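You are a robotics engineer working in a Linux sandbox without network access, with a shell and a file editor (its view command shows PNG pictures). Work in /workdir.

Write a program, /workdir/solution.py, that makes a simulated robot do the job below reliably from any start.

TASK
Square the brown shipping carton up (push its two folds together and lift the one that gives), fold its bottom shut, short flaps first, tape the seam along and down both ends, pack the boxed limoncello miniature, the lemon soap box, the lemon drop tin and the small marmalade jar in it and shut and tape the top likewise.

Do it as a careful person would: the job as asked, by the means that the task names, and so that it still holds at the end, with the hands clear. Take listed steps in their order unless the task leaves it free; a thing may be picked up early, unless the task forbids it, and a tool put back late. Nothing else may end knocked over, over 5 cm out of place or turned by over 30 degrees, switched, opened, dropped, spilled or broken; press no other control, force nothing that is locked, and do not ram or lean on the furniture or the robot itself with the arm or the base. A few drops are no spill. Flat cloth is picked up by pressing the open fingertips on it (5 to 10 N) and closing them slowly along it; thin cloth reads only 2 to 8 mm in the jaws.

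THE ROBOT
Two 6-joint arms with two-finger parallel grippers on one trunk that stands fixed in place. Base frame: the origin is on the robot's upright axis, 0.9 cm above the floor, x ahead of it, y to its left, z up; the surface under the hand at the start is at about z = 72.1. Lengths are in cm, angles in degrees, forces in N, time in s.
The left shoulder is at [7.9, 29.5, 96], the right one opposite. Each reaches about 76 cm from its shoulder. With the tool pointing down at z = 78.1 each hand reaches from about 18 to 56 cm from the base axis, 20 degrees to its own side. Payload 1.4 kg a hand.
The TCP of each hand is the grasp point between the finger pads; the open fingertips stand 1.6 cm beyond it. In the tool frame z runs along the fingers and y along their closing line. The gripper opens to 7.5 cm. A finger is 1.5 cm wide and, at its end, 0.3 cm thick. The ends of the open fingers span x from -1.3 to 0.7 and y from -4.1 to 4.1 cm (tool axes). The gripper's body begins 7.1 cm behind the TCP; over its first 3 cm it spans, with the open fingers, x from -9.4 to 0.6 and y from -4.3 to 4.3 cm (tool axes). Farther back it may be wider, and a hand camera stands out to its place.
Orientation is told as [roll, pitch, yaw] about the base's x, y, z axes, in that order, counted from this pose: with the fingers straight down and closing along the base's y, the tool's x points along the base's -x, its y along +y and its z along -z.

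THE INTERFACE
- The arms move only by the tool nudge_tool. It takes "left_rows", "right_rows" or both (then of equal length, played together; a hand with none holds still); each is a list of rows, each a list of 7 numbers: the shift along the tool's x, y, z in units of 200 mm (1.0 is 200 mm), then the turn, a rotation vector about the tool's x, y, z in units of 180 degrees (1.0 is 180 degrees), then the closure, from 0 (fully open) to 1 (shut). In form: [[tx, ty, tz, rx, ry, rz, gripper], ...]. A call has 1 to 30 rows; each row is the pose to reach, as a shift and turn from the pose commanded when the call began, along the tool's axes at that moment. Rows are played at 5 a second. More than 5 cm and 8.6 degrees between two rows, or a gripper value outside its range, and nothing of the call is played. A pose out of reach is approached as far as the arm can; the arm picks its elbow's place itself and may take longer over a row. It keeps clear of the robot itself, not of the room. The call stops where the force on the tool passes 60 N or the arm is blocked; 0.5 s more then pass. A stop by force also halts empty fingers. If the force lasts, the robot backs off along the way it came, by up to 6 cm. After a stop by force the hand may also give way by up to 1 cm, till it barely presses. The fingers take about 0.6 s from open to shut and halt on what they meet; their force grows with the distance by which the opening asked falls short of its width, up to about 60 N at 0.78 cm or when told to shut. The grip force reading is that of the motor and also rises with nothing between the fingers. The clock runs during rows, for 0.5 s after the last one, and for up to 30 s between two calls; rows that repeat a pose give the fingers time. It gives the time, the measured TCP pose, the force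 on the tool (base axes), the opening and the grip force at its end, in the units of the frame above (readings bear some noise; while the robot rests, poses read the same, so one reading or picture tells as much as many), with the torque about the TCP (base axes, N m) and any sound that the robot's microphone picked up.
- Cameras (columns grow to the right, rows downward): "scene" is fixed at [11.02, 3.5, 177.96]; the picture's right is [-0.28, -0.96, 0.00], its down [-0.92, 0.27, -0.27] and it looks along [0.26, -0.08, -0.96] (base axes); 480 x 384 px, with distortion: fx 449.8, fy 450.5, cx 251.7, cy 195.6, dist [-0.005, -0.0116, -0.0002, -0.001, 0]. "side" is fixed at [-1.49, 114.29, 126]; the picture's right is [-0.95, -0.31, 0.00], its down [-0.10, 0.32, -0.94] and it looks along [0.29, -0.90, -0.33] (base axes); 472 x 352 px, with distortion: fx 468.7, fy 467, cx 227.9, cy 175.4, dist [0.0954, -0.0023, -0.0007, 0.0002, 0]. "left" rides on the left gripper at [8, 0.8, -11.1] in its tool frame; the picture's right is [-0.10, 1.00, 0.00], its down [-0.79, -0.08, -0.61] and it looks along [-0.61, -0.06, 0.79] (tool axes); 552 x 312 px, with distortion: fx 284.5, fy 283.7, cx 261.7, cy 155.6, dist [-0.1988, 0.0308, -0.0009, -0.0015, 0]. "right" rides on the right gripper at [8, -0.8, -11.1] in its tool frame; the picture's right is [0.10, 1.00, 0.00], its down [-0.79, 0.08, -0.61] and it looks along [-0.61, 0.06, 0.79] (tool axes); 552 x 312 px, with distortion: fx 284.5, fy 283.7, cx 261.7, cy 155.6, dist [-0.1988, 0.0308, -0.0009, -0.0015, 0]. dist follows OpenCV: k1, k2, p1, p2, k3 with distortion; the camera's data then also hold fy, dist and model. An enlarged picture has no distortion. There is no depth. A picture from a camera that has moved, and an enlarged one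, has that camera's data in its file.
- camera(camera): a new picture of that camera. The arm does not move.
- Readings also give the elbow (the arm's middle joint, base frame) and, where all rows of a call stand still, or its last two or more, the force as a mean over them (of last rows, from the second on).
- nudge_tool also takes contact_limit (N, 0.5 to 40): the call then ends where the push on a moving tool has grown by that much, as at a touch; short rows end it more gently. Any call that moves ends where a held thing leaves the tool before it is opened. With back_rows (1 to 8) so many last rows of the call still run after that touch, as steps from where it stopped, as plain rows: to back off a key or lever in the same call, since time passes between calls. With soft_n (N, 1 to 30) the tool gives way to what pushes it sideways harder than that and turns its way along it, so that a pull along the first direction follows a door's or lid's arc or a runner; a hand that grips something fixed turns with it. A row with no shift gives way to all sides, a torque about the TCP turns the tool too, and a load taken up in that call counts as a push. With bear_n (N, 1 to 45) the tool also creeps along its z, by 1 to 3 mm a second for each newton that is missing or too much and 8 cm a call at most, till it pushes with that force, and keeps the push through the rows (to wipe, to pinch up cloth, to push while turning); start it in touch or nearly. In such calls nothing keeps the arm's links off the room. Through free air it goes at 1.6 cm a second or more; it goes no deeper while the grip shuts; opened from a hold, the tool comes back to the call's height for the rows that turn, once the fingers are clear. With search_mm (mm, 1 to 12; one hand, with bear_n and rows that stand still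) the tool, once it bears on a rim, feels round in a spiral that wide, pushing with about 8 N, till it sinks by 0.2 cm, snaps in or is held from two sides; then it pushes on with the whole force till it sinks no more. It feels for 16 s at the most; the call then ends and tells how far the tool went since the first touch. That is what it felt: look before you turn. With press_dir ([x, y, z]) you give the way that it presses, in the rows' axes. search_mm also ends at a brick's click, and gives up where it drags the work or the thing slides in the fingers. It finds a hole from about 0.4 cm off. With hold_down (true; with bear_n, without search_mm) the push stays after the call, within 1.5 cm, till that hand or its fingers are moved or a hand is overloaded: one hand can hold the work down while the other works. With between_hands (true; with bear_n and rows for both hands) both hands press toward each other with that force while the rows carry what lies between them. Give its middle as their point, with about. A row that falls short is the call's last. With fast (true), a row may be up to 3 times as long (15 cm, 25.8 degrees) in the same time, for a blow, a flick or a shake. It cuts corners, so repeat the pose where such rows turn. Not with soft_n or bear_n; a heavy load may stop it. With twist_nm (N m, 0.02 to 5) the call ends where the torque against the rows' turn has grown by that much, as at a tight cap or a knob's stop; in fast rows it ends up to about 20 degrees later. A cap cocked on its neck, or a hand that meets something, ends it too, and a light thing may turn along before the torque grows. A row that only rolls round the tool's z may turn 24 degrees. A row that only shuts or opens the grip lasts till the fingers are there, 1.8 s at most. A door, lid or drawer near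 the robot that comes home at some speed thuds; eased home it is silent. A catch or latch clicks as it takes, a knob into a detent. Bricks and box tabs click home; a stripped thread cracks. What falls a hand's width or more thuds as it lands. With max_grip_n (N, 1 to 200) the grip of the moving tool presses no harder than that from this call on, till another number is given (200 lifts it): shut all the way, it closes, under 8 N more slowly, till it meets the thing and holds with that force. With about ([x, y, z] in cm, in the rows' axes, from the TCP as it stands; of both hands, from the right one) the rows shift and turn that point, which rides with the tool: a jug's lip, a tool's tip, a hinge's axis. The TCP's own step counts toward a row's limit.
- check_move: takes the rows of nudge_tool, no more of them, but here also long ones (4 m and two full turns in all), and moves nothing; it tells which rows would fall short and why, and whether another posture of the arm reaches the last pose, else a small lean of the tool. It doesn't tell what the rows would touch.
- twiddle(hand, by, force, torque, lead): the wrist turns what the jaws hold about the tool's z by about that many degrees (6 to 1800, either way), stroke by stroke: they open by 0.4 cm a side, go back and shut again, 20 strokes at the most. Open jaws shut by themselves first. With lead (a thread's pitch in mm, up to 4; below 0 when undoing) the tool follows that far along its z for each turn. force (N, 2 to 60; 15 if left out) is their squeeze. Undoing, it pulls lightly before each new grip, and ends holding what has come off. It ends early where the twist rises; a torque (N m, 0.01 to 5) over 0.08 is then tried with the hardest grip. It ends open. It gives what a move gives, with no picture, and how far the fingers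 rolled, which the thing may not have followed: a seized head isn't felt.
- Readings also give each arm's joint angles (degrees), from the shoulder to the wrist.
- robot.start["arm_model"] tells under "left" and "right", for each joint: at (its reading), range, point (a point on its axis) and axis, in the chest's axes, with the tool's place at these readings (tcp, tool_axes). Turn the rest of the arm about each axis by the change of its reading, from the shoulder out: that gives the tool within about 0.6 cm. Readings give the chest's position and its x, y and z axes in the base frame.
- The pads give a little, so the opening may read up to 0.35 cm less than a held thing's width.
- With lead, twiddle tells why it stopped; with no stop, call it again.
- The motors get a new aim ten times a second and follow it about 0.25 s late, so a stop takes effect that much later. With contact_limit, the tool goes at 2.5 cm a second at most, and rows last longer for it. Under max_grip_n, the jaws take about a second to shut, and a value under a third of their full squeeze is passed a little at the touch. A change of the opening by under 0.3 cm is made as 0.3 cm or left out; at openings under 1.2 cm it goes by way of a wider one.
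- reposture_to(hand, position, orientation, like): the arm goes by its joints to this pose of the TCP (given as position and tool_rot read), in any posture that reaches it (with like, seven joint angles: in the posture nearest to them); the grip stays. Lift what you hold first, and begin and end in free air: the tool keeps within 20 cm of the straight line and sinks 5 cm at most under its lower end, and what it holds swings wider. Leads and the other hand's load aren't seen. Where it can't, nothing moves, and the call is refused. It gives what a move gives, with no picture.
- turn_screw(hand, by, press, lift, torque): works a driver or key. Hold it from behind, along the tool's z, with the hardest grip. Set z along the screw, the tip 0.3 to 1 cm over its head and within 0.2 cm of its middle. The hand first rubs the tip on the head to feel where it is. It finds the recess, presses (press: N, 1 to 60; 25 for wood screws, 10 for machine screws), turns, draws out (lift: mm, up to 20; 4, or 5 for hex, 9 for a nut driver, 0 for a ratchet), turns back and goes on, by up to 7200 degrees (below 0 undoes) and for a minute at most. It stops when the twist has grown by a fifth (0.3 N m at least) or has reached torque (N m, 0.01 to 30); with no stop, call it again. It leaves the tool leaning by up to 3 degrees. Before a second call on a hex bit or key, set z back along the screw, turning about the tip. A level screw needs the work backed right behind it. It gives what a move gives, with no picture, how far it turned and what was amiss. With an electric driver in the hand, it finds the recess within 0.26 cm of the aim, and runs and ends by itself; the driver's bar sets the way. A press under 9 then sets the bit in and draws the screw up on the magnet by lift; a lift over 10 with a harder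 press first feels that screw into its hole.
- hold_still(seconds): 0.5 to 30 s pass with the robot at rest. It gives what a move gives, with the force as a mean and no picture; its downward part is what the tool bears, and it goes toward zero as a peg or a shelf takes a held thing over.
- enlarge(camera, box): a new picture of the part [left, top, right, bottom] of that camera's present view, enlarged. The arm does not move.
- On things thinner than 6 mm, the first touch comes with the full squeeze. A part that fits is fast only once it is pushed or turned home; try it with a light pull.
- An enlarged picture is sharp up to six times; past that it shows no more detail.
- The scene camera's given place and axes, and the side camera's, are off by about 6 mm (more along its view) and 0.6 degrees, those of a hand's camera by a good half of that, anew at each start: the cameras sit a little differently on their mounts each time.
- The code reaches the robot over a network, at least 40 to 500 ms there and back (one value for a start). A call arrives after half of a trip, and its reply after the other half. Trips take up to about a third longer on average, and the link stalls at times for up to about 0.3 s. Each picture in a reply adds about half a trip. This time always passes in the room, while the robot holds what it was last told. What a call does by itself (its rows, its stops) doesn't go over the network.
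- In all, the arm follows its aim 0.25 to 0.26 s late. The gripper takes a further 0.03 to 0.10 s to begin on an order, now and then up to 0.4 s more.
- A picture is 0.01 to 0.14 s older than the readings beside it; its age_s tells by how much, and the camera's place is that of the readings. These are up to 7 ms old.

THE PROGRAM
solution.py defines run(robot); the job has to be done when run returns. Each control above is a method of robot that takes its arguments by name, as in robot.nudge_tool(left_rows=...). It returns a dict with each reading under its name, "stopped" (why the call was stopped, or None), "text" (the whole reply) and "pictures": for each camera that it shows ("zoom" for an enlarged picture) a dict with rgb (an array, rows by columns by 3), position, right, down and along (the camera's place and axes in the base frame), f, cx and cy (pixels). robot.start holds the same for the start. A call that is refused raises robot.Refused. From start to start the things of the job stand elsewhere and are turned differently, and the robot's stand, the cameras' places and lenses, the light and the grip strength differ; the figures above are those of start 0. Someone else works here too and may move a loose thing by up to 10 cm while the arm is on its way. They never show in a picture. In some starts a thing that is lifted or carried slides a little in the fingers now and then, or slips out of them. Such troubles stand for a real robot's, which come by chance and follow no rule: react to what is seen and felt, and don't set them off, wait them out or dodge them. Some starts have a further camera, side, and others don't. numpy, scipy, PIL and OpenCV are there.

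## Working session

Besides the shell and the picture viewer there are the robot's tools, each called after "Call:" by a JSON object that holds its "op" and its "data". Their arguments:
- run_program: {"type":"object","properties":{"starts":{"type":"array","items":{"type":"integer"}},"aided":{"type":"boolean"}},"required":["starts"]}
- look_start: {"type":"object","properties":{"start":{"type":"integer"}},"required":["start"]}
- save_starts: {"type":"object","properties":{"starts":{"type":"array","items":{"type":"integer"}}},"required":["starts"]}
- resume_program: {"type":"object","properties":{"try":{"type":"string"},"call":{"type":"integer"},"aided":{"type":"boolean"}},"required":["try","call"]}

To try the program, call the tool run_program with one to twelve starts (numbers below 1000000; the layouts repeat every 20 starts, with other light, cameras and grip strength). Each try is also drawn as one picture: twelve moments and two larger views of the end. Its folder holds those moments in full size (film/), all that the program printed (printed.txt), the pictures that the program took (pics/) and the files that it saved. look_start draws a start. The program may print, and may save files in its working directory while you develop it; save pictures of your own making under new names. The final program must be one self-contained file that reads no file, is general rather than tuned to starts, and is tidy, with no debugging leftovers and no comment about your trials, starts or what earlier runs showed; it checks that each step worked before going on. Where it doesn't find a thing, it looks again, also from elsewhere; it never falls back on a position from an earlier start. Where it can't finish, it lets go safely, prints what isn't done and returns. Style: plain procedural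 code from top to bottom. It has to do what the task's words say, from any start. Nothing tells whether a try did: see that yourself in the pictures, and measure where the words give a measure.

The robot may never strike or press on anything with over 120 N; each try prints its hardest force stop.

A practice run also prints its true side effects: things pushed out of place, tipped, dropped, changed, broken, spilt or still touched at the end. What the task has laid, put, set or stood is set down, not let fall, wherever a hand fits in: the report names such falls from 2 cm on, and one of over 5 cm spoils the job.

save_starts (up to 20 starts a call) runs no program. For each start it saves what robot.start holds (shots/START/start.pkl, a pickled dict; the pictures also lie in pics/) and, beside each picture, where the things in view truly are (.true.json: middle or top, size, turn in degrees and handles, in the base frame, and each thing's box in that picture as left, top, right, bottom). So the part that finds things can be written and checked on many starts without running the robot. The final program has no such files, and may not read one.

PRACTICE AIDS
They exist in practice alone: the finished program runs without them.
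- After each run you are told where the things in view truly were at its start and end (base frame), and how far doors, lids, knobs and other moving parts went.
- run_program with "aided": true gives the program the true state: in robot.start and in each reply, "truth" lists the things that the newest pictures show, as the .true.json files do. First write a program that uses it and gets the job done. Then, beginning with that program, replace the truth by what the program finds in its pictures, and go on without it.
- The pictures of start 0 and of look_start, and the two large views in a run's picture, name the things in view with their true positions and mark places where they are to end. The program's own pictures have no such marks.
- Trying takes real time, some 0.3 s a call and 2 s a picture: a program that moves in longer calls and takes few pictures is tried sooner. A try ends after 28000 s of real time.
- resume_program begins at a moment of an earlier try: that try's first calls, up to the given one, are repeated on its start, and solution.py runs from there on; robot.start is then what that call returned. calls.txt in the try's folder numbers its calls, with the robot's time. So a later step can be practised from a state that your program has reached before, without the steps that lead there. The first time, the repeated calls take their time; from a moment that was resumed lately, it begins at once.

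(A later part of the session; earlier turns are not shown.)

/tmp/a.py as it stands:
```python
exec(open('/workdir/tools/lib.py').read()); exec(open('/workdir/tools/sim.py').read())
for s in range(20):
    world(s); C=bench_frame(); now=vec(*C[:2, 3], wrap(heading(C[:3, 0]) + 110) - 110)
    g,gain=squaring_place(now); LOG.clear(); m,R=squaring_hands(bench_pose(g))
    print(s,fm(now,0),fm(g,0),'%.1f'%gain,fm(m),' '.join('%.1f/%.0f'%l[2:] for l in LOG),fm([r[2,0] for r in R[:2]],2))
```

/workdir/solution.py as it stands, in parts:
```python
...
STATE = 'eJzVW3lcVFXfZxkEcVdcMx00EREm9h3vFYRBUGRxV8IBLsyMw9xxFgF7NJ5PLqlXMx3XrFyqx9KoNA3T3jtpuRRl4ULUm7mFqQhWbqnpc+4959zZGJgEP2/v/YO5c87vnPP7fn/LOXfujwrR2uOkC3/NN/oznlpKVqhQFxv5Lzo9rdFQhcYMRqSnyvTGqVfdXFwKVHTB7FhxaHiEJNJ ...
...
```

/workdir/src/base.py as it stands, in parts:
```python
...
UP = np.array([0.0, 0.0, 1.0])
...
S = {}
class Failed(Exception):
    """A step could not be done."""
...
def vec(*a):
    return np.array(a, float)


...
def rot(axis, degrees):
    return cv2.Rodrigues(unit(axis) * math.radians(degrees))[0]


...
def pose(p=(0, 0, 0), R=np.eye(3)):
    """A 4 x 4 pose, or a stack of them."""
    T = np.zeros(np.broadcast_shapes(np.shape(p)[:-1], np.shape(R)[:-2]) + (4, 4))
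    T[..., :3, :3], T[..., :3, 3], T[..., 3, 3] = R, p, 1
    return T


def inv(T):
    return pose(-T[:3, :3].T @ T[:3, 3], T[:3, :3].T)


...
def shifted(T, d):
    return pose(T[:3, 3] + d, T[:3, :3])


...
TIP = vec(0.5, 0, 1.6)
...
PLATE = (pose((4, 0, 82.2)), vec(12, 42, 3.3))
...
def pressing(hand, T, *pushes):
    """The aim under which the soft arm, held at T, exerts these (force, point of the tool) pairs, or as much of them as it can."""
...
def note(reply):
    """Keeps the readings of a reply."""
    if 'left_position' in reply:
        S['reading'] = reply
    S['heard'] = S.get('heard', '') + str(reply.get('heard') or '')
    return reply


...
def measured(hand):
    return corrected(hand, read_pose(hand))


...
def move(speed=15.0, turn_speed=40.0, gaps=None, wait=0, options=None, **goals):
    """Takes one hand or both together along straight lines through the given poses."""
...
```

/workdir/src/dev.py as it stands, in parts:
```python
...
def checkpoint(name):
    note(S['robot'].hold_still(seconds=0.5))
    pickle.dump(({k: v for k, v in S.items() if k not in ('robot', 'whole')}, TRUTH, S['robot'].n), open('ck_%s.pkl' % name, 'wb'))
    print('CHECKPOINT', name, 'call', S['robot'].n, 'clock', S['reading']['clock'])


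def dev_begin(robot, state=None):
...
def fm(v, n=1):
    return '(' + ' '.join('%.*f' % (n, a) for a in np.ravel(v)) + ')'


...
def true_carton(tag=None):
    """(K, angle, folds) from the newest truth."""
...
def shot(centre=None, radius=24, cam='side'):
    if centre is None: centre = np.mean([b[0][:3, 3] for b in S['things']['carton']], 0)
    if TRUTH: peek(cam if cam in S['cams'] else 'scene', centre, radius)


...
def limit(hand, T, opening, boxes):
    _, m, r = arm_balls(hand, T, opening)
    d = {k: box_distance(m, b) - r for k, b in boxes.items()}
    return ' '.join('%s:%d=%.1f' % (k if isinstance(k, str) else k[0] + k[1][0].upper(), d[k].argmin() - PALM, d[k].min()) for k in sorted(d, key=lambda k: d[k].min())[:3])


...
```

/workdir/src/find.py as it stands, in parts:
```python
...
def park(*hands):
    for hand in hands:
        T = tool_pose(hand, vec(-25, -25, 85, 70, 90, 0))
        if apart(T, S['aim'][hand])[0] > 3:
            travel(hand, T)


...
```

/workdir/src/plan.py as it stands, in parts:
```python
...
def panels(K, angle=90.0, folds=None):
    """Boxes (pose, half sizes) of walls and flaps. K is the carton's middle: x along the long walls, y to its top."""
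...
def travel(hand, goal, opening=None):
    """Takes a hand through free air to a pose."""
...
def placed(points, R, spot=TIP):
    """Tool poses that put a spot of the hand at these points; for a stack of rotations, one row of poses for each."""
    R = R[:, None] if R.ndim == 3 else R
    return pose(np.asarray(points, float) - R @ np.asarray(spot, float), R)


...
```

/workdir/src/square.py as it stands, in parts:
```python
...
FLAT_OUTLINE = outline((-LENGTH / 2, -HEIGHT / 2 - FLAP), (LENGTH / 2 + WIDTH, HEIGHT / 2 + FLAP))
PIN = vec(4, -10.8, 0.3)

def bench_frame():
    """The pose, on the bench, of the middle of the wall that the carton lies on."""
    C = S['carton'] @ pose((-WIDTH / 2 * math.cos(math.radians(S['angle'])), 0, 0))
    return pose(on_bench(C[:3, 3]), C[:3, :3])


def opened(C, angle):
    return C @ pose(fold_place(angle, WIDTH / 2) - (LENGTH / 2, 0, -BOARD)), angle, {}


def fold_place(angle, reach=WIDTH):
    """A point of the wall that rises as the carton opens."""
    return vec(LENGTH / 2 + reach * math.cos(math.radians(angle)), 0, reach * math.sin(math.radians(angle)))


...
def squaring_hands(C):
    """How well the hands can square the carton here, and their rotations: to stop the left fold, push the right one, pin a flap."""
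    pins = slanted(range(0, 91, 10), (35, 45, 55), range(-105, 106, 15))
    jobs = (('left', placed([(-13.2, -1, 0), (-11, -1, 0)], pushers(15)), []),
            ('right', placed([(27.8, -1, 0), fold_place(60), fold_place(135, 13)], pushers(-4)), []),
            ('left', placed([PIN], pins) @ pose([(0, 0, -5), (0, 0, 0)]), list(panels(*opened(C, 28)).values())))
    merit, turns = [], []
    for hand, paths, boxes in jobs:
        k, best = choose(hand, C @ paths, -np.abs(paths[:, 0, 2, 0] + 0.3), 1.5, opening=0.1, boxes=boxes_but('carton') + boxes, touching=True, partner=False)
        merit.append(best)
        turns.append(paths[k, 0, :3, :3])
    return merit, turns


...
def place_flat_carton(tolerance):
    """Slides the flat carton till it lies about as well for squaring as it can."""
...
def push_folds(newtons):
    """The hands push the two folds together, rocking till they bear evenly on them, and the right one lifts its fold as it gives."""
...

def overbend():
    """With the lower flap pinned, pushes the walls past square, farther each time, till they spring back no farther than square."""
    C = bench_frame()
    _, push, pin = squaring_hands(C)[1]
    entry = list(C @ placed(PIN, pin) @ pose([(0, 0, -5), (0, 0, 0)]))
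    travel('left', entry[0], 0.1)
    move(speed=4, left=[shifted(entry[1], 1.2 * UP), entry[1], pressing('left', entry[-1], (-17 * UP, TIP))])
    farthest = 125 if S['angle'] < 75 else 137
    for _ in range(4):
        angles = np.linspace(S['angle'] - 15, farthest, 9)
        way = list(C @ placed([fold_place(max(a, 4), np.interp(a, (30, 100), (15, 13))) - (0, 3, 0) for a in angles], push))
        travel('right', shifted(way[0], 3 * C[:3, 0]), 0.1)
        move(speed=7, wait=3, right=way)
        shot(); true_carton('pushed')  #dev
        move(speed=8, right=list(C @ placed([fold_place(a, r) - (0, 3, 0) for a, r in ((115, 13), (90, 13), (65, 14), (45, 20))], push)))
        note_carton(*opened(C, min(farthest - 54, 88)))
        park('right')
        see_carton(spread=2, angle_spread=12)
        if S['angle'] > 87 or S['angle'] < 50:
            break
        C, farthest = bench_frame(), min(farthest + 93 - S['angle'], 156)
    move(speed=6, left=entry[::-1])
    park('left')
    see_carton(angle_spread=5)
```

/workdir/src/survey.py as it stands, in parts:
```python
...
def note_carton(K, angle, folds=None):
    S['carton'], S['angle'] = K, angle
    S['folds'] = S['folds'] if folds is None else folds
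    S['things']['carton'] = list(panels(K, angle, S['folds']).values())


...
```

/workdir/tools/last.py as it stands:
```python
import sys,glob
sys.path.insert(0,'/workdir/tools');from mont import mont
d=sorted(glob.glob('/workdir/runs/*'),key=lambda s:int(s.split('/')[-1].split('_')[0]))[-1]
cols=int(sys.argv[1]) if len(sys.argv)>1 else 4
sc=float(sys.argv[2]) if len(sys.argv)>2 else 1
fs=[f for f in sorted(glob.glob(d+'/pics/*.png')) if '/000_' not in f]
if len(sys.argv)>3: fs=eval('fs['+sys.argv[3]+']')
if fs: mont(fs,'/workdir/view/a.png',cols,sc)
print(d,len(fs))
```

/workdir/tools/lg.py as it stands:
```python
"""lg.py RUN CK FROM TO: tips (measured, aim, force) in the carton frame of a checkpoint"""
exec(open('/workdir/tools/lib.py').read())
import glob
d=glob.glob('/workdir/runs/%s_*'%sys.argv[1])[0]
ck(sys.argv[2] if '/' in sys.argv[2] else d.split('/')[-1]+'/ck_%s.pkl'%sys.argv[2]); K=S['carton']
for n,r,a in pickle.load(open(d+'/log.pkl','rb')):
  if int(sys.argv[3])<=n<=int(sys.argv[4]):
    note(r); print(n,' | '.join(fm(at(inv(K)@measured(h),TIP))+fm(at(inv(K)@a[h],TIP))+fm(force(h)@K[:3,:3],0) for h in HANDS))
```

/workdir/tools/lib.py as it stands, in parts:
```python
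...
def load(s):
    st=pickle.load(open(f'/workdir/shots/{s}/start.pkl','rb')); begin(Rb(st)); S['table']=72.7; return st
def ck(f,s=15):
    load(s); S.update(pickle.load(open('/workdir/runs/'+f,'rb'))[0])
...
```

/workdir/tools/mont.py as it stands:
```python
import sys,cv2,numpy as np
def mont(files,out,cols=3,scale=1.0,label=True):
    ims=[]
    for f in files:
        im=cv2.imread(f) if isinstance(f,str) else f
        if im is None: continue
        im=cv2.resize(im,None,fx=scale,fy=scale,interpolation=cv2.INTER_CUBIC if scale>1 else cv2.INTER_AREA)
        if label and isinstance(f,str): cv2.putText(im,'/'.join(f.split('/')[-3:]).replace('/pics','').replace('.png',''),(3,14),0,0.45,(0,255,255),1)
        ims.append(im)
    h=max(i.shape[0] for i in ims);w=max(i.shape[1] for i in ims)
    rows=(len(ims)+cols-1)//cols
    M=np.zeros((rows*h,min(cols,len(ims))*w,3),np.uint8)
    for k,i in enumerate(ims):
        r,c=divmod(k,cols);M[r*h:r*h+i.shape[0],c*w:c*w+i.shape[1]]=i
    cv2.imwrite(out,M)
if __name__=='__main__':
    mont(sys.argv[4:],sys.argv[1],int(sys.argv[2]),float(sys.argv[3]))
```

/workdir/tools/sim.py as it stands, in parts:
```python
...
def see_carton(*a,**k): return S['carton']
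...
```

```bash
cd /workdir; python tools/last.py 3 0.8 '0:6'; python - <<'EOF'
s=open('src/square.py').read()
s=s.replace("list(panels(*opened(C, 28)).values())))","[box for angle in (28, 100, 135) for box in panels(*opened(C, angle)).values()]))")
open('src/square.py','w').write(s)
EOF
python /tmp/a.py | cut -c1-90
```

```text
/workdir/runs/076_start9 6
0 (35 -9 -103) (46 -12 -110) 11.4 (1.9 2.0 1.4) 3.1/35 4.3/43 1.3/40 (-0.34 -0.26)
1 (42 -38 -108) (44 -32 -122) 17.3 (1.2 2.0 1.8) 1.4/9 4.9/48 1.8/47 (-0.71 -0.26)
2 (35 -30 -95) (44 -28 -116) 11.7 (1.5 2.0 1.4) 2.0/23 4.3/51 1.3/54 (-0.64 -0.26)
3 (37 -18 -74) (46 -18 -116) 19.3 (1.7 1.9 1.8) 1.6/31 2.0/42 1.8/45 (-0.50 -0.26)
4 (44 -10 -69) (46 -14 -116) 13.4 (1.9 1.9 1.8) 5.0/32 2.0/37 1.8/40 (-0.42 -0.26)
5 (37 -19 -70) (48 -12 -110) 23.5 (1.8 1.4 1.8) 1.8/25 1.7/19 1.8/39 (-0.34 0.09)
6 (39 -16 -81) (46 -20 -116) 10.5 (1.7 1.9 1.8) 2.5/24 2.0/44 1.8/48 (-0.50 -0.26)
7 (44 -1 -75) (46 -14 -116) 13.3 (1.9 1.9 1.8) 5.0/31 2.0/38 1.8/40 (-0.42 -0.26)
8 (31 -10 -13) (46 -10 -116) 53.4 (1.9 1.9 1.7) 3.4/30 2.0/34 1.4/32 (-0.34 -0.26)
9 (28 -12 -11) (44 -12 -104) 63.9 (1.9 1.7 0.9) 2.2/43 1.7/30 0.7/56 (-0.26 -0.50)
10 (49 -7 -31) (46 -14 -116) 429.5 (1.9 1.9 1.8) 5.0/32 2.0/37 1.5/39 (-0.42 -0.26)
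11 (43 -16 -102) (46 -14 -116) 2.3 (1.9 1.9 1.8) 5.0/19 2.0/37 1.7/39 (-0.34 -0.26)
12 (25 -28 -126) (44 -30 -104) 23.6 (0.9 2.0 0.9) 1.7/6 4.5/52 0.9/31 (-0.50 -0.34)
13 (39 -28 -112) (44 -28 -98) 5.5 (1.7 1.9 0.8) 3.0/29 2.2/51 0.7/31 (-0.57 -0.34)
14 (40 -18 -66) (46 -18 -116) 20.8 (1.7 1.9 1.8) 2.3/18 2.0/42 1.8/45 (-0.42 -0.26)
15 (50 -12 -96) (46 -16 -116) 1.6 (1.9 1.9 1.7) 5.0/25 2.0/39 1.4/41 (-0.42 -0.26)
16 (39 -19 -67) (44 -22 -122) 20.8 (1.5 1.5 1.8) 1.6/16 2.2/29 1.7/48 (-0.50 0.09)
17 (32 -7 14) (44 -14 -128) 458.3 (1.8 1.3 1.8) 4.8/31 2.3/25 1.8/35 (-0.50 0.26)
18 (30 -20 -86) (44 -18 -92) 18.7 (1.9 1.8 0.9) 2.2/40 1.5/46 0.7/38 (-0.26 -0.26)
19 (40 -8 -61) (46 -14 -116) 19.0 (1.8 1.9 1.8) 3.9/19 2.0/37 1.6/39 (-0.34 -0.26)
```

View /workdir/view/a.png

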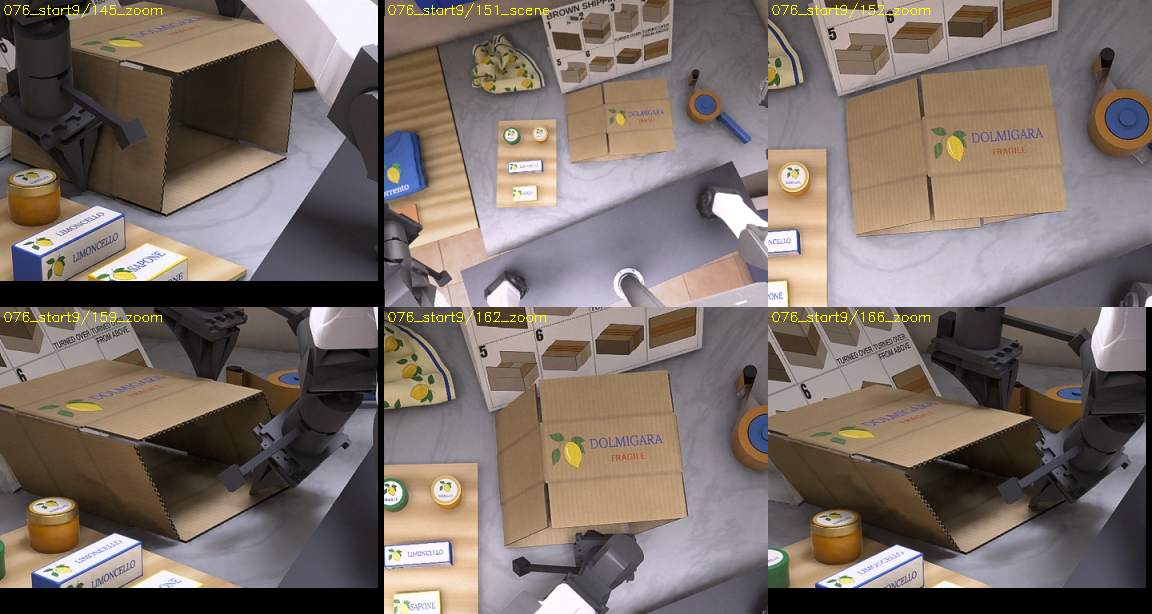

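```bash
cd /workdir; python - <<'EOF'
s=open('src/square.py').read()
s=s.replace("PIN = vec(4, -10.8, 0.3)","PIN = vec(1, -10.8, 0.3)")
a=s.index('def overbend():')
s=s[:a]+'''def overbend():
    """With the lower flap pinned, pushes the walls past square, again and again, till they spring back no farther than square."""
    C = bench_frame()
    _, push, pin = squaring_hands(C)[1]
    before, pin = C @ placed(PIN, pin) @ pose([(0, 0, -5), (0, 0, 0)])
    travel('left', before, 0.1)
    move(speed=4, left=[shifted(pin, 1.2 * UP), pin, pressing('left', pin, (-17 * UP, TIP))])
    for _ in range(4):
        angles = np.r_[np.linspace(S['angle'] - 15, 139, 9), 120, 100, 80, 60, 45]
        bent = np.clip(angles - np.repeat((S['angle'], 85), (9, 5)), 0, 54)
        way = C @ placed([fold_place(a, r) - (0, 2, 0) for a, r in zip(angles, np.r_[np.interp(angles[:-1], (30, 100), (15, 13)), 20])], push)
        thrusts = [C[:3, :3] @ rot((0, -1, 0), a) @ UP * b / 6 for a, b in zip(angles, bent)]
        travel('right', shifted(way[0], 3 * C[:3, 0]), 0.1)
        for part, wait in ((slice(9), 12), (slice(9, None), 0)):
            move(speed=7, wait=wait, right=[pressing('right', T, (thrust, TIP)) for T, thrust in zip(way[part], thrusts[part])],
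                 left=[pressing('left', pin, (-thrust * (1, 1, 0) - 17 * UP, TIP)) for thrust in thrusts[part]])
            if wait and S.get('verbose', 0) > 1: shot(); true_carton('pushed')  #dev
        note_carton(*opened(C, 85))
        park('right')
        see_carton(spread=2, angle_spread=12)
        if not 50 < S['angle'] < 87:
            break
    move(speed=6, left=[pin, before])
    park('left')
    see_carton(angle_spread=5)


def square_up():
    for attempt in range(8):
        if S['angle'] < 10:
            place_flat_carton(1 + attempt)
        if S['angle'] < 22:
            push_folds(22 + attempt)
        elif S['angle'] < 85:
            overbend()
        else:
            return
    raise Failed('the carton does not stay square')
'''
open('src/square.py','w').write(s)
EOF
cat > exp/s3.py <<'EOF'
#use base plan see spot find survey square handle tape close pack dev
def run(robot):
    robot=dev_begin(robot,STATE); S['verbose']=2
    square_up(); true_carton('square'); checkpoint('square')
EOF
python tools/build.py exp/s3.py runs/076_start9/ck_open.pkl; cat src/tape.py src/pack.py exp/p1.py exp/p2.py exp/p3.py exp/f1.py
```

```text
# ---------------------------------------------------------------- the tape gun

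ROLLER, ROLLER_RADIUS, GUN_WEIGHT, GUN_MIDDLE = vec(10.6, -6.15, 2.9), 1.2, 4.7, vec(-1, -0.5, 2.5)
GUN_BALLS = np.array([(*(2.8 * toward(a))[:2], 2.9, 3.1) for a in range(0, 360, 45)] + [(x, -2.75, 2.9, 1.8) for x in (-11, -14, -17.3)]
                     + [(6.5, -3.5, 2.9, 2.2)])
GUN_GRIP = placed((-7.2, -2.75, 0.9), rot((0, 1, 0), -20) @ down(180))


def gun_at(point, way, pitch):
    """The gun's pose with its roller at a point, heading this way, its handle tilted forward from upright."""
    R = axes(np.cross(UP, way), -UP * math.cos(math.radians(pitch)) - way * math.sin(math.radians(pitch)))
    return placed(point, R, ROLLER)


def swing_gun(goal):
    """Turns the gun about its roll as it lies on the bench."""
    G = S['poses']['gun']
    grips = [placed((x, -2.75, 1.2), rot((0, 1, 0), -lean) @ down()) for x in (-9, -12) for lean in range(0, 51, 10)]
    way = [between(G, goal, t) for t in np.linspace(0, 1, 5)]
    paths = np.array([[T @ H for T in [shifted(G, 7 * UP)] + way + [shifted(goal, 7 * UP)]] for H in grips])
    del S['things']['gun']
    path = list(paths[choose('right', paths, opening=6, touching=True)[0]])
    note_thing('gun', G)
    travel('right', path[0], 6)
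    move(right=path[1], speed=6, wait=1)
    grip(right=0, wait=5)
    move(right=[pressing('right', T, (3 * UP, TIP)) for T in path[1:-1]] + [path[-2]], speed=8, turn_speed=25, wait=2)
    grip(right=6)
    move(right=path[-1], speed=8)
    note_thing('gun', goal)


def bearing(G, push=(0, 0, 0)):
    """The right hand's aim that holds the gun in this pose and pushes so with its roller."""
    return pressing('right', G @ GUN_GRIP, (GUN_WEIGHT * UP, at(inv(GUN_GRIP), GUN_MIDDLE)), (push, at(inv(GUN_GRIP), ROLLER)))


def take_gun():
    """Turns the gun till the right hand can take its handle with the camera to the front, and lifts it."""
    moves = sorted(((back, left, turn) for back in range(0, 21, 2) for left in range(0, 13, 2) for turn in range(-30, 81, 10)),
                   key=lambda m: np.linalg.norm(vec(1, 1.3, 0.05) * m))
    for back, left, turn in moves:
        G = S['poses']['gun'] @ pose((-back, left, 0), rot(UP, turn))
        if solve_arm('right', np.array([shifted(G, z * UP) @ GUN_GRIP for z in (0, 8)]))[1].min() > 12:
            break
    print('gun move', back, left, turn)
    if back or left or turn:
        swing_gun(G)
    travel('right', shifted(G, 7 * UP) @ GUN_GRIP, 7)
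    look('right'); print('gun err', fm((inv(G) @ gun0())[:3, 3]), '%.1f' % heading((inv(G) @ gun0())[:3, 0]))
    move(right=G @ GUN_GRIP, speed=6, wait=2)
    grip(right=0, wait=5)
    del S['things']['gun']
    S['held']['right'] = np.column_stack([at(inv(GUN_GRIP), GUN_BALLS[:, :3]), GUN_BALLS[:, 3]])
    move(right=[bearing(shifted(G, z * UP)) for z in (1, 7)], speed=8, wait=2)


def lay_gun():
    """Lays the gun back where it was taken."""
    G = S['poses']['gun']
    travel('right', bearing(shifted(G, 7 * UP)))
    move(right=[bearing(shifted(G, 0.5 * UP)), G @ GUN_GRIP], speed=3, wait=2)
    grip(right=7)
    move(right=shifted(G, 7 * UP) @ GUN_GRIP, speed=8)
    S['held']['right'] = None
    note_thing('gun', G)


def gun_over(end, ahead, rise):
    """The gun's pose with its roller so far along the seam from the middle, and so far above it."""
    return gun_at(seam_point(end, -ahead, rise), -S['carton'][:3, 0], np.interp(ahead, (-12, -7, 10.5, 12), (13, 18, 44, 54)))


def roll(end, first, last, normal):
    """Presses the roller on a face of the carton and rolls it from one place to another; gives how often the tape was heard."""
    S['heard'], miss = '', np.zeros(3)
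    move(right=bearing(gun_over(end, *first)), speed=4)
    for place in np.linspace(first, last, 2 + int(math.dist(first, last) / 1.6)):
        G = gun_over(end, *place)
        move(right=bearing(shifted(G, miss), -8 * normal), speed=4, wait=1)
        short = at(G, ROLLER) - at(measured('right') @ inv(GUN_GRIP), ROLLER)
        miss = np.clip(miss + 0.6 * (short - normal * (short @ normal)), -2.5, 2.5)
        print(fm(at(inv(S['carton']) @ measured('right') @ inv(GUN_GRIP), ROLLER)) + '*' * str(S['reading'].get('heard')).count('rip'), end='')  #dev
    move(right=bearing(shifted(G, 0.3 * normal)), speed=6)
    print(S['heard'].count('rip'))  #dev
    return S['heard'].count('rip')


def hold_aside(end):
    """The closed fingers of the left hand press the carton down beside the way of the gun."""
    mates = np.array([gun_over(end, *place) @ GUN_GRIP for place in ((-7, 1.2), (-3, 1.2), (2, 1.2), (7, 1.2), (12, 1.2), (12.5, -5))])
    turns = slanted(range(0, 360, 15), (20, 30, 40, 50, 60), range(0, 360, 20))
    paths = np.concatenate([placed([seam_point(end, along) + 6 * np.cross(UP, S['carton'][:3, 0])] * len(mates), turns) for along in (-3, 0, 3)])
    T = paths[choose('left', paths, bonus=-2 * paths[:, 0, 2, 2], opening=0.1, touching=True, partner=mates)[0]][0]
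    travel('left', shifted(T, 3 * UP), 0.1)
    move(left=[T] + [pressing('left', T, (-push * UP, TIP)) for push in (8, HOLD)], speed=5, wait=2)
    return T


def tape_seam(end):
    """Runs the gun up one end wall, along the seam and down the other wall, and cuts the tape; tells whether all of it took."""
    hold = hold_shut(end, -3)
    way, wall, top = -S['carton'][:3, 0], (LENGTH + BOARD) / 2 + ROLLER_RADIUS, ROLLER_RADIUS
    travel('right', bearing(gun_over(end, -wall - 3, -4)))
    rips = [roll(end, (-wall, -5.8), (-wall, -0.8), -way)]
    move(right=[bearing(gun_over(end, *place)) for place in ((-wall, top), (1 - wall, top + 0.5))], speed=4)
    rips.append(roll(end, (-10.4, top), (-7, top), UP))
    move(left=[hold, shifted(hold, 4 * way + 6 * UP)], speed=8)
    hold = hold_aside(end)
    rips[-1] += roll(end, (-7, top), (10.4, top), UP)
    move(right=[bearing(gun_over(end, *place)) for place in ((wall, top), (wall + 0.7, 0), (wall + 0.7, -1.2))], speed=4)
    rips.append(roll(end, (wall, -1.2), (wall, -5.8), way))
    G = gun_over(end, wall, -5.8)
    cut = turned(G, at(G, ROLLER), np.cross(way, UP), 26)
    move(right=[bearing(T, -4 * way) for T in (G, cut)], speed=4, turn_speed=15, wait=2)
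    move(right=[bearing(cut), bearing(shifted(cut, 4 * way))], speed=4)
    move(left=[hold, shifted(hold, 5 * UP)], speed=8)
    print('   tape', rips, S['heard'])  #dev
    return min(rips) >= 2 and 'snap' in S['heard']
# ---------------------------------------------------------------- packing

BERTHS = {'limoncello': (-2.6, -4.0, 0), 'soap box': (-5.5, 1.3, 0), 'jar': (1.9, 1.3, 0), 'tin': (-5.0, 1.0, 3.0)}
PITCHES, TILTS = np.arange(-54, 37, 6), np.arange(-20, 21, 5)
GOODS_GRIP = 12


def berth(name):
    """Where in the carton a thing is to lie; the end under the right flap stays free, so that this flap can be creased."""
    along, across, level = BERTHS[name]
    K = S['carton']
    return pose(at(K, (along, BOARD + level - HEIGHT / 2, across)), rot(UP, heading(K[:3, 0])))


def raised(hand, T, rises):
    """Tool poses so far straight above each of these."""
    above = pose(T[..., None, :3, 3] + np.outer(rises, UP), T[..., None, :3, :3])
    return np.where((np.array(rises) > 1)[:, None, None], eased(hand, above), above)


def holds(hand, name, places, pitches, tilts, rises, opening):
    """For each of these poses of a thing and each pitch of the fingers: the merit of the best hold on it, and its tool pose."""
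    length, width, height = GOODS[name]
    grid = np.stack(np.meshgrid(pitches, tilts, range(0, 360, 15 if length == width else 180), indexing='ij'), -1).reshape(-1, 3)
    R = FINGERS_DOWN @ Rotation.from_euler('yxz', grid, degrees=True).as_matrix()
    tip = max(0.6, height - 2.8) + np.abs(R[:, 2, 1]) * opening / 2
    T = np.array(places)[:, None] @ pose(np.outer(tip, UP) - R @ TIP + (R @ vec(0.5, 0, 1.1)) * vec(1, 1, 0), R)
    boxes = [box for key, thing in S['things'].items() if key != name for box in thing]
    merit = merits(hand, raised(hand, T.reshape(-1, 4, 4), rises), enough=1.5, opening=opening, boxes=boxes, touching=True, partner=False)
    merit = (merit.reshape(T.shape[:2]) - np.abs(grid[:, 1]) / 20 - np.abs(grid[:, 0] - 15) / 200).reshape(len(places), len(pitches), -1)
    return merit.max(2), np.take_along_axis(T.reshape(*merit.shape, 4, 4), merit.argmax(2)[..., None, None, None], 2)[:, :, 0]


def best_transfer(hand, name, places, bonus=0.0):
    """The best way for a hand to take a thing to one of these places: merit, the place, and the tool poses at both ends."""
    takes, starts = holds(hand, name, [S['poses'][name]], PITCHES, TILTS, (0, 3, 7), FULL_GAP)
    many = len(places) > 1
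    able = np.argsort(-takes[0])[:4 if many else None]
    puts, ends = holds(hand, name, places, PITCHES[able], (-10, 0, 10) if many else TILTS, (0, 5, 10), GOODS[name][1] + 1)
    merit = np.minimum(takes[:, able], puts) + 0.2 * (takes[:, able] + puts) + np.reshape(bonus, (-1, 1))
    i, k = np.unravel_index(merit.argmax(), merit.shape)
    print('   take %.1f put %.1f pitch %d' % (takes[0, able[k]], puts[i, k], PITCHES[able[k]]))  #dev
    return merit[i, k], places[i], starts[0, able[k]], ends[i, k]


def staging_places(name):
    """Free places on the bench for a thing, and how well the right hand could pack it from each."""
    spots = MAP[::8, ::8].reshape(-1, 3) + S['table'] * UP
    spots = spots[np.abs(np.linalg.norm(spots[:, :2] - (6, -30), axis=1) - 39) < 14]
    spots = spots[np.linalg.norm(spots[:, :2] - (6, 30), axis=1) < 64]
    length, width, _ = GOODS[name]
    places = np.array([pose(spot, rot(UP, yaw)) for spot in spots for yaw in range(0, 1 if length == width else 180, 20)])
    corners = places[:, None, :3, 3] + (CUBE[::2] * (length / 2, width / 2, 0)) @ np.swapaxes(places[:, :3, :3], 1, 2)
    free = bench_margin(corners) - 1.5
    for box in (box for key, thing in S['things'].items() if key != name for box in thing):
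        free = np.minimum(free, box_distance(corners, box))
    places, free = places[free.min(1) > 1], free.min(1)[free.min(1) > 1]
    pitches = PITCHES[np.argsort(-holds('right', name, [berth(name)], PITCHES, TILTS, (0, 5, 10), width + 1)[0][0])[:3]]
    return places, holds('right', name, places, pitches, [0], (0, 7), FULL_GAP)[0].max(1) + 0.1 * np.minimum(free, 4)


def transfer(hand, name, place, start, end):
    """Takes a thing up and sets it down elsewhere; tells whether it was in the fingers all the way."""
    width = GOODS[name][1]
    follow(**{hand: raised(hand, start, (6, 3.5, 0, 0))})
    grip(wait=7, options={'max_grip_n': GOODS_GRIP}, **{hand: 0})
    print('   grip %.2f' % gap(hand), S['reading'][hand + '_finger_force'], end=' '); dbg('at', hand, TIP, S['poses'][name])  #dev
    G = S['poses'][name]
    del S['things'][name]
    reach = (GOODS[name][0] - width) / 2
    S['held'][hand] = np.array([(*at(inv(start) @ G, (x, 0, GOODS[name][2] / 2)), 0.6 * width) for x in (-reach, 0, reach)])
    move(speed=8, **{hand: list(raised(hand, start, (3, 7)))})
    inside = box_distance(place[:3, 3], (S['carton'], vec(LENGTH, HEIGHT, WIDTH) / 2)) < 1
    way = list(raised(hand, end, (19, 14, 10, 7, 4.5, 2, 0.6, -0.1) if inside else (6, 2, 0.6, -0.1)))
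    travel(hand, way[0])
    follow(**{hand: way})
    print('   gap %.2f' % gap(hand), end=' '); dbg('at', hand, TIP, place)  #dev
    grip(options={'max_grip_n': 200}, **{hand: min(gap(hand) + 1.2, FULL_GAP)})
    S['held'][hand] = None
    move(speed=8, **{hand: way[-3::-1]})
    note_thing(name, place)
#use base plan see find square handle tape close pack dev
def bench_margin(p): return p[...,0]-33-0.1*p[...,1]
def run(robot):
    robot=dev_begin(robot,STATE); S['whole']=look(); S['goods']={}
    S['bias']=S['carton'][:3,3]-true_carton('now')[0][:3,3]; S['bias'][2]=S['table']-TRUTH['order board']['foot_top_z'][0]; S['bias'][1]=0.2
    for n in GOODS: del S['things'][TRUE_NAME[n]]; note_good(n,true_good(n))
    t=TRUTH['order board']; S['things']['board']=[(pose(t['centre']+S['bias'],rot(UP,t['yaw'])),vec(*t['size'])/2)]
    note_carton(S['carton'],90,{(w,'bottom'):90 for w in WALLS})
    for ws in (SHORT,LONG): fold_pair(ws,'top',-42); see_carton(flaps=[(w,'top') for w in ws])
    carry_carton([standing('top',(44,-28),-80)],[(w,'top') for w in WALLS]); true_carton('moved'); checkpoint('opened')
    for n in BERTHS:
      for k in range(5):
        look(); note_good(n,true_good(n))
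        hand='right'; m,place,a,b=best_transfer('right',n,[berth(n)])
        if m<0:
            places,ease=staging_places(n); keep=np.argsort(-ease)[:150]; hand='left'
            m,place,a,b=best_transfer('left',n,places[keep],2*np.minimum(ease[keep],1.6))
        travel(hand,eased(hand,shifted(a,4*UP)@pose((0,0,-4))),FULL_GAP); look(hand)
        try: transfer(hand,n,place,a,b)
        except Slipped:
            S['held'][hand]=None; park(hand); continue
        if hand=='right': del S['things'][n]; look('right'); park('right'); see_carton(); true_good(n,True); break
        park(hand)
    checkpoint('packed')
#use base plan see find square handle tape close pack dev
def run(robot):
    robot=dev_begin(robot,STATE); S['whole']=look()
    F=[(w,'top') for w in WALLS]
    for f in F[1::2]: bend(f,60); see_carton(flaps=F[1::2])
    fold_pair(SHORT,'top',108); see_carton(flaps=F[1::2])
    crease(('right','top'),155); park(*HANDS); see_carton(flaps=F[1::2]); checkpoint('creased'); S['verbose']=2
    bend_over(('front','top'),52,('left','top')); S['verbose']=1; see_carton(flaps=F); true_carton('one')
    carry_carton([standing('top',(45,-14),-47)],F[::2]); checkpoint('turned')
    bend(('back','top'),48); see_carton(flaps=F)
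    fold_pair(LONG,'top',88); see_carton(flaps=F); true_carton('long'); checkpoint('closed')
#use base plan see find square handle tape close pack dev
def run(robot):
    robot=dev_begin(robot,STATE); S['whole']=look()
    look('scene',S['gun'][:3,3],20)
    take_gun(); tape_seam('top'); lay_gun(); swing_gun(S['G0']); park(*HANDS); look(); see_carton(); shot(); true_carton('end')
#use base plan see find square handle tape close dev
def run(robot):
    robot=dev_begin(robot,STATE); S['whole']=look()
    K=S['carton']
    L=resting(turned(K,K[:3,3],K[:3,0],-90)); L=shifted(L,-2*L[:3,1])
    ok=lay_carton(L); true_carton('laid'); checkpoint('laid')
    if ok:
        print(carry_carton([standing('top',(46,-14),-46)],[('back' if L[2,2]>0 else 'front','top')])); true_carton('flipped'); shot(); checkpoint('flipped')
```

Call:
{"op": "resume_program", "data": {"try": "076_start9", "call": 121, "aided": true}}

```text
start 9: the program ran to its end; ended at 779 s after 146 calls; force stops 0; side effects: none; picture: runs/077_start9/film.png
truly, at the start (base frame, cm): boxed limoncello miniature middle [40.3, 16.9, 74.7], turned -107.0 degrees; brown shipping carton inside top [27.4, -15.9, 79.9], turned -11.0 degrees; lemon soap box middle [31.9, 20.0, 74.3], turned -107.0 degrees; lemon drop tin middle [52.3, 17.7, 74.4], turned -110.0 degrees; small marmalade jar middle [48.9, 8.5, 75.0], turned -110.0 degrees; terracotta tile middle [38.5, 60.7, 72.5], turned -95.0 degrees; brown shipping carton left wall middle [24.9, -10.9, 72.9], turned to 2.0 degrees (shut 90.0, open 0.0); brown shipping carton left top flap middle [26.5, -2.6, 72.9], turned to 0.0 degrees (shut 90.0, open 0.0); brown shipping carton left bottom flap middle [23.2, -19.2, 72.9], turned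 to 0.0 degrees (shut 90.0, open 0.0); brown shipping carton front top flap middle [30.0, -2.9, 72.2], turned to 0.0 degrees (shut 90.0, open 0.0); brown shipping carton front bottom flap middle [26.6, -20.3, 72.2], turned to 0.0 degrees (shut 90.0, open 0.0); brown shipping carton back wall middle [43.0, -14.5, 73.1], turned to 178.0 degrees (shut 90.0, open 0.0); brown shipping carton back top flap middle [44.7, -5.8, 73.1], turned to 0.0 degrees (shut 90.0, open 0.0); folded blue t-shirt middle [57.8, 58.2, 77.2], turned -95.0 degrees; brown shipping carton back bottom flap middle [41.3, -23.2, 73.1], turned to 0.0 degrees (shut 90.0, open 0.0); folded blue t-shirt middle [57.9, 57.7, 75.1], turned -93.0 degrees
truly, at the end (base frame, cm): brown shipping carton middle [45.6, -11.8, 72.2], turned -107.0 degrees; boxed limoncello miniature middle [40.3, 16.9, 74.7], turned -107.0 degrees; brown shipping carton inside top [41.3, -10.5, 79.9], turned -107.0 degrees; lemon soap box middle [31.9, 20.0, 74.3], turned -107.0 degrees; lemon drop tin middle [52.3, 17.7, 74.4], turned -110.0 degrees; small marmalade jar middle [48.9, 8.5, 75.0], turned -110.0 degrees; brown shipping carton right bottom flap middle [34.4, -19.8, 79.9], turned to -0.1 degrees (shut 90.0, open 0.0)
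truly, parts that move: brown shipping carton left wall turns from 90 (shut) to 0 (open) degrees: 2 at the start, 2 to 135 on the way, 92.5 at the end; brown shipping carton left top flap turns from 90 (shut) to 0 (open) degrees: 0 at the start, 0 to 0.3 on the way, 0.3 at the end; brown shipping carton left bottom flap turns from 90 (shut) to 0 (open) degrees: 0 at the start, 0 to 0.4 on the way, 0.3 at the end; brown shipping carton front top flap turns from 90 (shut) to 0 (open) degrees: 0 at the start, 0 to 0.2 on the way, 0.1 at the end; brown shipping carton front bottom flap turns from 90 (shut) to 0 (open) degrees: 0 at the start, 0 to 1.2 on the way, -0 at the end; brown shipping carton back wall turns from 90 (shut) to 0 (open) degrees: 178 at the start, 45 to 178 on the way, 87.5 at the end; brown shipping carton back top flap turns from 90 (shut) to 0 (open) degrees: 0 at the start, 0 to 0.5 on the way, 0.5 at the end; brown shipping carton back bottom flap turns from 90 (shut) to 0 (open) degrees: 0 at the start, 0 to 0.5 on the way, 0.5 at the end

   [206] the left forearm leant on something, up to 9 N
   [207] the left forearm leant on something, up to 8 N
[208] pushed carton (47.0 -6.7 77.7) e az -107 z -0.00 fz 0.00 nz 1.00 ang 135.0  
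   [209] the left forearm leant on something, up to 8 N
   seen (44.3 -14.6 78.3) az -106 (61.5) share 0.80 wide 0.0
   [213] the left forearm leant on something, up to 9 N
   [214] the left forearm leant on something, up to 9 N
[215] pushed carton (47.0 -6.7 77.7) e az -107 z -0.00 fz 0.00 nz 1.00 ang 135.0  
   [216] the left forearm leant on something, up to 9 N
   seen (44.3 -14.6 78.3) az -106 (61.5) share 0.81 wide 0.0
   seen (44.3 -14.6 78.3) az -106 (61.5) share 0.82 wide 0.0
   [225] the left forearm leant on something, up to 8 N
   [226] the left forearm leant on something, up to 7 N
[227] pushed carton (47.0 -6.7 77.7) e az -107 z -0.00 fz -0.00 nz 1.00 ang 135.0  
   [228] the left forearm leant on something, up to 7 N
   seen (44.4 -14.6 78.3) az -106 (61.5) share 0.82 wide 0.0
   [232] the left forearm leant on something, up to 10 N
   [233] the left forearm leant on something, up to 8 N
[234] pushed carton (47.0 -6.7 77.7) e az -107 z -0.00 fz -0.00 nz 1.00 ang 135.0  
   [235] the left forearm leant on something, up to 8 N
   seen (44.4 -14.6 78.3) az -106 (61.5) share 0.81 wide 0.0
   [239] the left forearm leant on something, up to 10 N
   [240] the left forearm leant on something, up to 6 N
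[241] pushed carton (47.1 -6.7 77.7) e az -107 z -0.00 fz 0.00 nz 1.00 ang 135.0  
   [242] the left forearm leant on something, up to 6 N
   seen (44.4 -14.6 78.3) az -106 (61.5) share 0.81 wide 0.0
   [246] the left forearm leant on something, up to 9 N
   [247] the left forearm leant on something, up to 5 N
[248] pushed carton (47.1 -6.7 77.7) e az -107 z -0.00 fz 0.00 nz 1.00 ang 135.0  
   [249] the left forearm leant on something, up to 5 N
   seen (44.4 -14.6 78.3) az -106 (61.5) share 0.83 wide 0.0
   seen (44.4 -14.6 78.3) az -106 (61.6) share 0.82 wide 0.0
   [258] the left forearm leant on something, up to 22 N
   [259] the left forearm leant on something, up to 19 N
[260] pushed carton (47.0 -6.7 77.8) e az -107 z -0.00 fz 0.02 nz 1.00 ang 135.0  fb=1
   [261] the left forearm leant on something, up to 19 N
   seen (45.5 -10.8 79.2) az -106 (92.7) share 0.66 wide 0.3
   seen (45.5 -10.8 79.2) az -106 (92.7) share 0.73 wide 0.0
[266] square carton (45.7 -11.5 79.9) e az -106 z 0.00 fz 0.00 nz 1.00 ang 92.2  
CHECKPOINT square call 267 clock 778.6
```

```bash
cd /workdir; head -20 runs/077_start9/printed.txt; python tools/last.py 3 0.8 '1:7'; python tools/lg.py 077 076_start9/ck_open.pkl 123 130
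```

```text
   [125] the left forearm leant on something, up to 5 N
   [126] the left forearm leant on something, up to 7 N
[127] pushed carton (46.9 -6.6 77.7) e az -107 z -0.00 fz -0.00 nz 1.00 ang 135.0  
   [128] the left forearm leant on something, up to 5 N
   seen (44.0 -14.9 78.1) az -106 (58.5) share 0.88 wide 0.3
   [133] the left forearm leant on something, up to 10 N
   [134] the left forearm leant on something, up to 7 N
[135] pushed carton (46.9 -6.6 77.7) e az -107 z -0.00 fz -0.00 nz 1.00 ang 135.0  
   [136] the left forearm leant on something, up to 6 N
   seen (44.1 -14.6 78.3) az -106 (60.8) share 0.89 wide 0.0
   [140] the left forearm leant on something, up to 7 N
   [141] the left forearm leant on something, up to 6 N
[142] pushed carton (46.9 -6.7 77.7) e az -107 z -0.00 fz -0.00 nz 1.00 ang 135.0  
   [143] the left forearm leant on something, up to 6 N
   seen (44.1 -14.6 78.3) az -106 (61.3) share 0.85 wide 0.0
   [147] the left forearm leant on something, up to 9 N
   [148] the left forearm leant on something, up to 7 N
[149] pushed carton (46.9 -6.7 77.7) e az -107 z -0.00 fz -0.00 nz 1.00 ang 135.0  
   [150] the left forearm leant on something, up to 7 N
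   seen (44.2 -14.6 78.3) az -106 (61.5) share 0.83 wide 0.0
/workdir/runs/077_start9 6
123 (-5.5 -11.2 -3.6)(-9.2 -15.8 -9.3)(-2 -5 15) | (26.6 -6.7 41.4)(26.6 -7.0 41.6)(-2 0 -2)
124 (-5.5 -11.2 -3.6)(-9.2 -15.8 -9.3)(-2 -3 14) | (22.1 -1.9 -0.0)(22.0 -2.0 -0.2)(1 0 1)
125 (-5.2 -11.3 -3.5)(-6.2 -15.5 -8.3)(-6 -7 15) | (-6.2 -1.9 7.0)(-7.7 -2.5 4.9)(9 -3 12)
126 (-5.2 -11.3 -3.5)(-6.4 -15.5 -8.4)(-6 -6 16) | (-6.3 -1.9 7.0)(-8.2 -2.7 3.8)(10 -2 18)
128 (-5.5 -11.2 -3.6)(-9.2 -15.8 -9.3)(-1 -4 15) | (18.7 -1.8 9.9)(18.7 -2.0 10.0)(-1 -0 -2)
129 (-5.5 -11.2 -3.6)(-9.2 -15.8 -9.3)(-2 -4 15) | (26.5 -6.7 41.6)(26.6 -7.0 41.6)(-1 0 -2)
```

View /workdir/view/a.png

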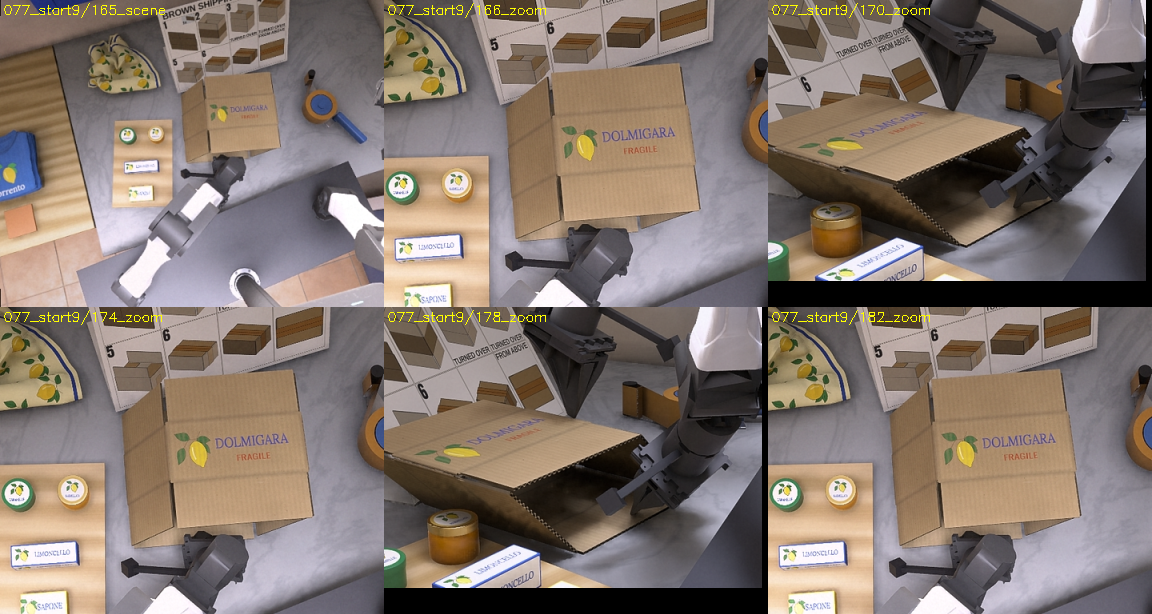

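```bash
cd /workdir; python - <<'EOF'
import pickle
for n,r,a in pickle.load(open('runs/077_start9/log.pkl','rb')):
    if 124<=n<=137 or n>=254:
        print(n,r['clock'],[t['now'] if 'back' not in t['name'] else round(180-t['now'],1) for t in r.get('truth',[]) if t['name'].endswith('wall')][:1],r['right_position'],r['right_force'],r.get('heard'))
EOF
```

```text
124 322.1 [29.9] [34.84, -38.42, 77.35] [0.2, -0.6, 0.9] None
125 328.8 [135.0] [43.22, -11.83, 84.63] [-5.1, -8.2, 11.7] None
126 332.1 [135.0] [43.23, -11.76, 84.58] [-5.1, -9.3, 18.1] None
128 337.8 [58.1] [35.77, -35.17, 87.39] [0.1, 0.6, -1.6] None
129 340.6 [58.1] [27.94, -40.53, 118.5] [0.6, 0.8, -2.4] None
132 344.6 [58.1] [35.95, -34.9, 83.8] [0.0, -0.7, 1.0] None
133 351.3 [135.0] [43.21, -11.3, 84.72] [-4.4, -8.9, 17.7] None
134 353.4 [135.0] [43.21, -11.3, 84.72] [-4.4, -9.7, 18.1] None
136 359.1 [60.3] [35.52, -35.13, 87.45] [-3.2, 1.0, -1.3] None
137 361.9 [60.3] [28.09, -40.4, 118.35] [0.4, 1.0, -2.1] None
255 740.3 [61.1] [27.77, -40.25, 118.33] [2.1, 1.3, 0.3] None
256 744.9 [61.1] [27.76, -40.25, 118.33] [0.3, 0.1, 0.5] None
257 748.2 [61.1] [36.45, -34.4, 84.05] [0.1, -0.6, 1.6] None
258 754.9 [135.0] [42.45, -11.61, 84.63] [-0.4, -14.0, 21.8] None
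259 756.9 [135.0] [42.45, -11.61, 84.63] [0.2, -13.8, 22.4] None
261 762.5 [92.5] [36.23, -35.27, 87.39] [2.3, -0.7, 1.0] None
262 765.6 [92.5] [27.99, -40.5, 118.15] [0.7, 0.6, -2.8] None
264 769.4 [92.5] [27.98, -40.53, 118.15] [0.3, 0.9, -1.0] None
265 777.2 [] [27.98, -40.53, 118.15] [0.4, 0.3, -1.2] None
```

```bash
cd /workdir; cat > /tmp/b.py <<'EOF'
exec(open('/workdir/tools/lib.py').read())
ck('076_start9/ck_open.pkl',9); C=bench_frame()
for n,r,a in pickle.load(open('runs/077_start9/log.pkl','rb')):
    if n in (126,259):
        note(r); T=measured('left'); print(fm((inv(C)@T)[:3,2],2),fm((inv(C)@T)[:3,0],2),limit('left',T,0.1,{**panels(*opened(C,135)),'plate':PLATE}))
R=squaring_hands(C)[1][2]; T=C@placed(PIN,R); print(fm(R[:,2],2),fm(R[:,0],2),limit('left',T,0.1,{**panels(*opened(C,135)),'plate':PLATE}))
for PIN in (vec(1,-11.2,.3),vec(-2,-11.2,.3),vec(-4,-11.2,.3)):
    S['verbose']=3; squaring_hands(C)
EOF
python /tmp/b.py | grep -v "choose r"
```

```text
(0.37 0.61 -0.71) (-0.92 0.14 -0.36) frontB:-31=0.0 backB:2=1.1 rightB:-12=1.6
(0.38 0.60 -0.70) (-0.92 0.16 -0.36) frontB:-31=-0.0 backB:2=0.9 rightB:-12=1.4
(0.35 0.61 -0.71) (-0.93 0.13 -0.35) frontB:-31=-0.2 backB:2=0.9 rightB:5=1.1
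   choose l free 1.5@0 room 36 z (0.17 -0.32 -0.93) q (31 62 70 30 79 14)
   choose l free 1.2@1 room 45 z (0.49 -0.51 -0.71) q (63 47 120 -30 102 -48)
   choose l free 1.5@0 room 36 z (0.17 -0.32 -0.93) q (31 62 70 30 79 14)
   choose l free 1.1@1 room 39 z (0.49 -0.51 -0.71) q (59 45 126 -35 99 -51)
   choose l free 1.5@0 room 36 z (0.17 -0.32 -0.93) q (31 62 70 30 79 14)
   choose l free 0.9@1 room 40 z (0.57 -0.42 -0.71) q (60 44 125 -32 106 -43)
```

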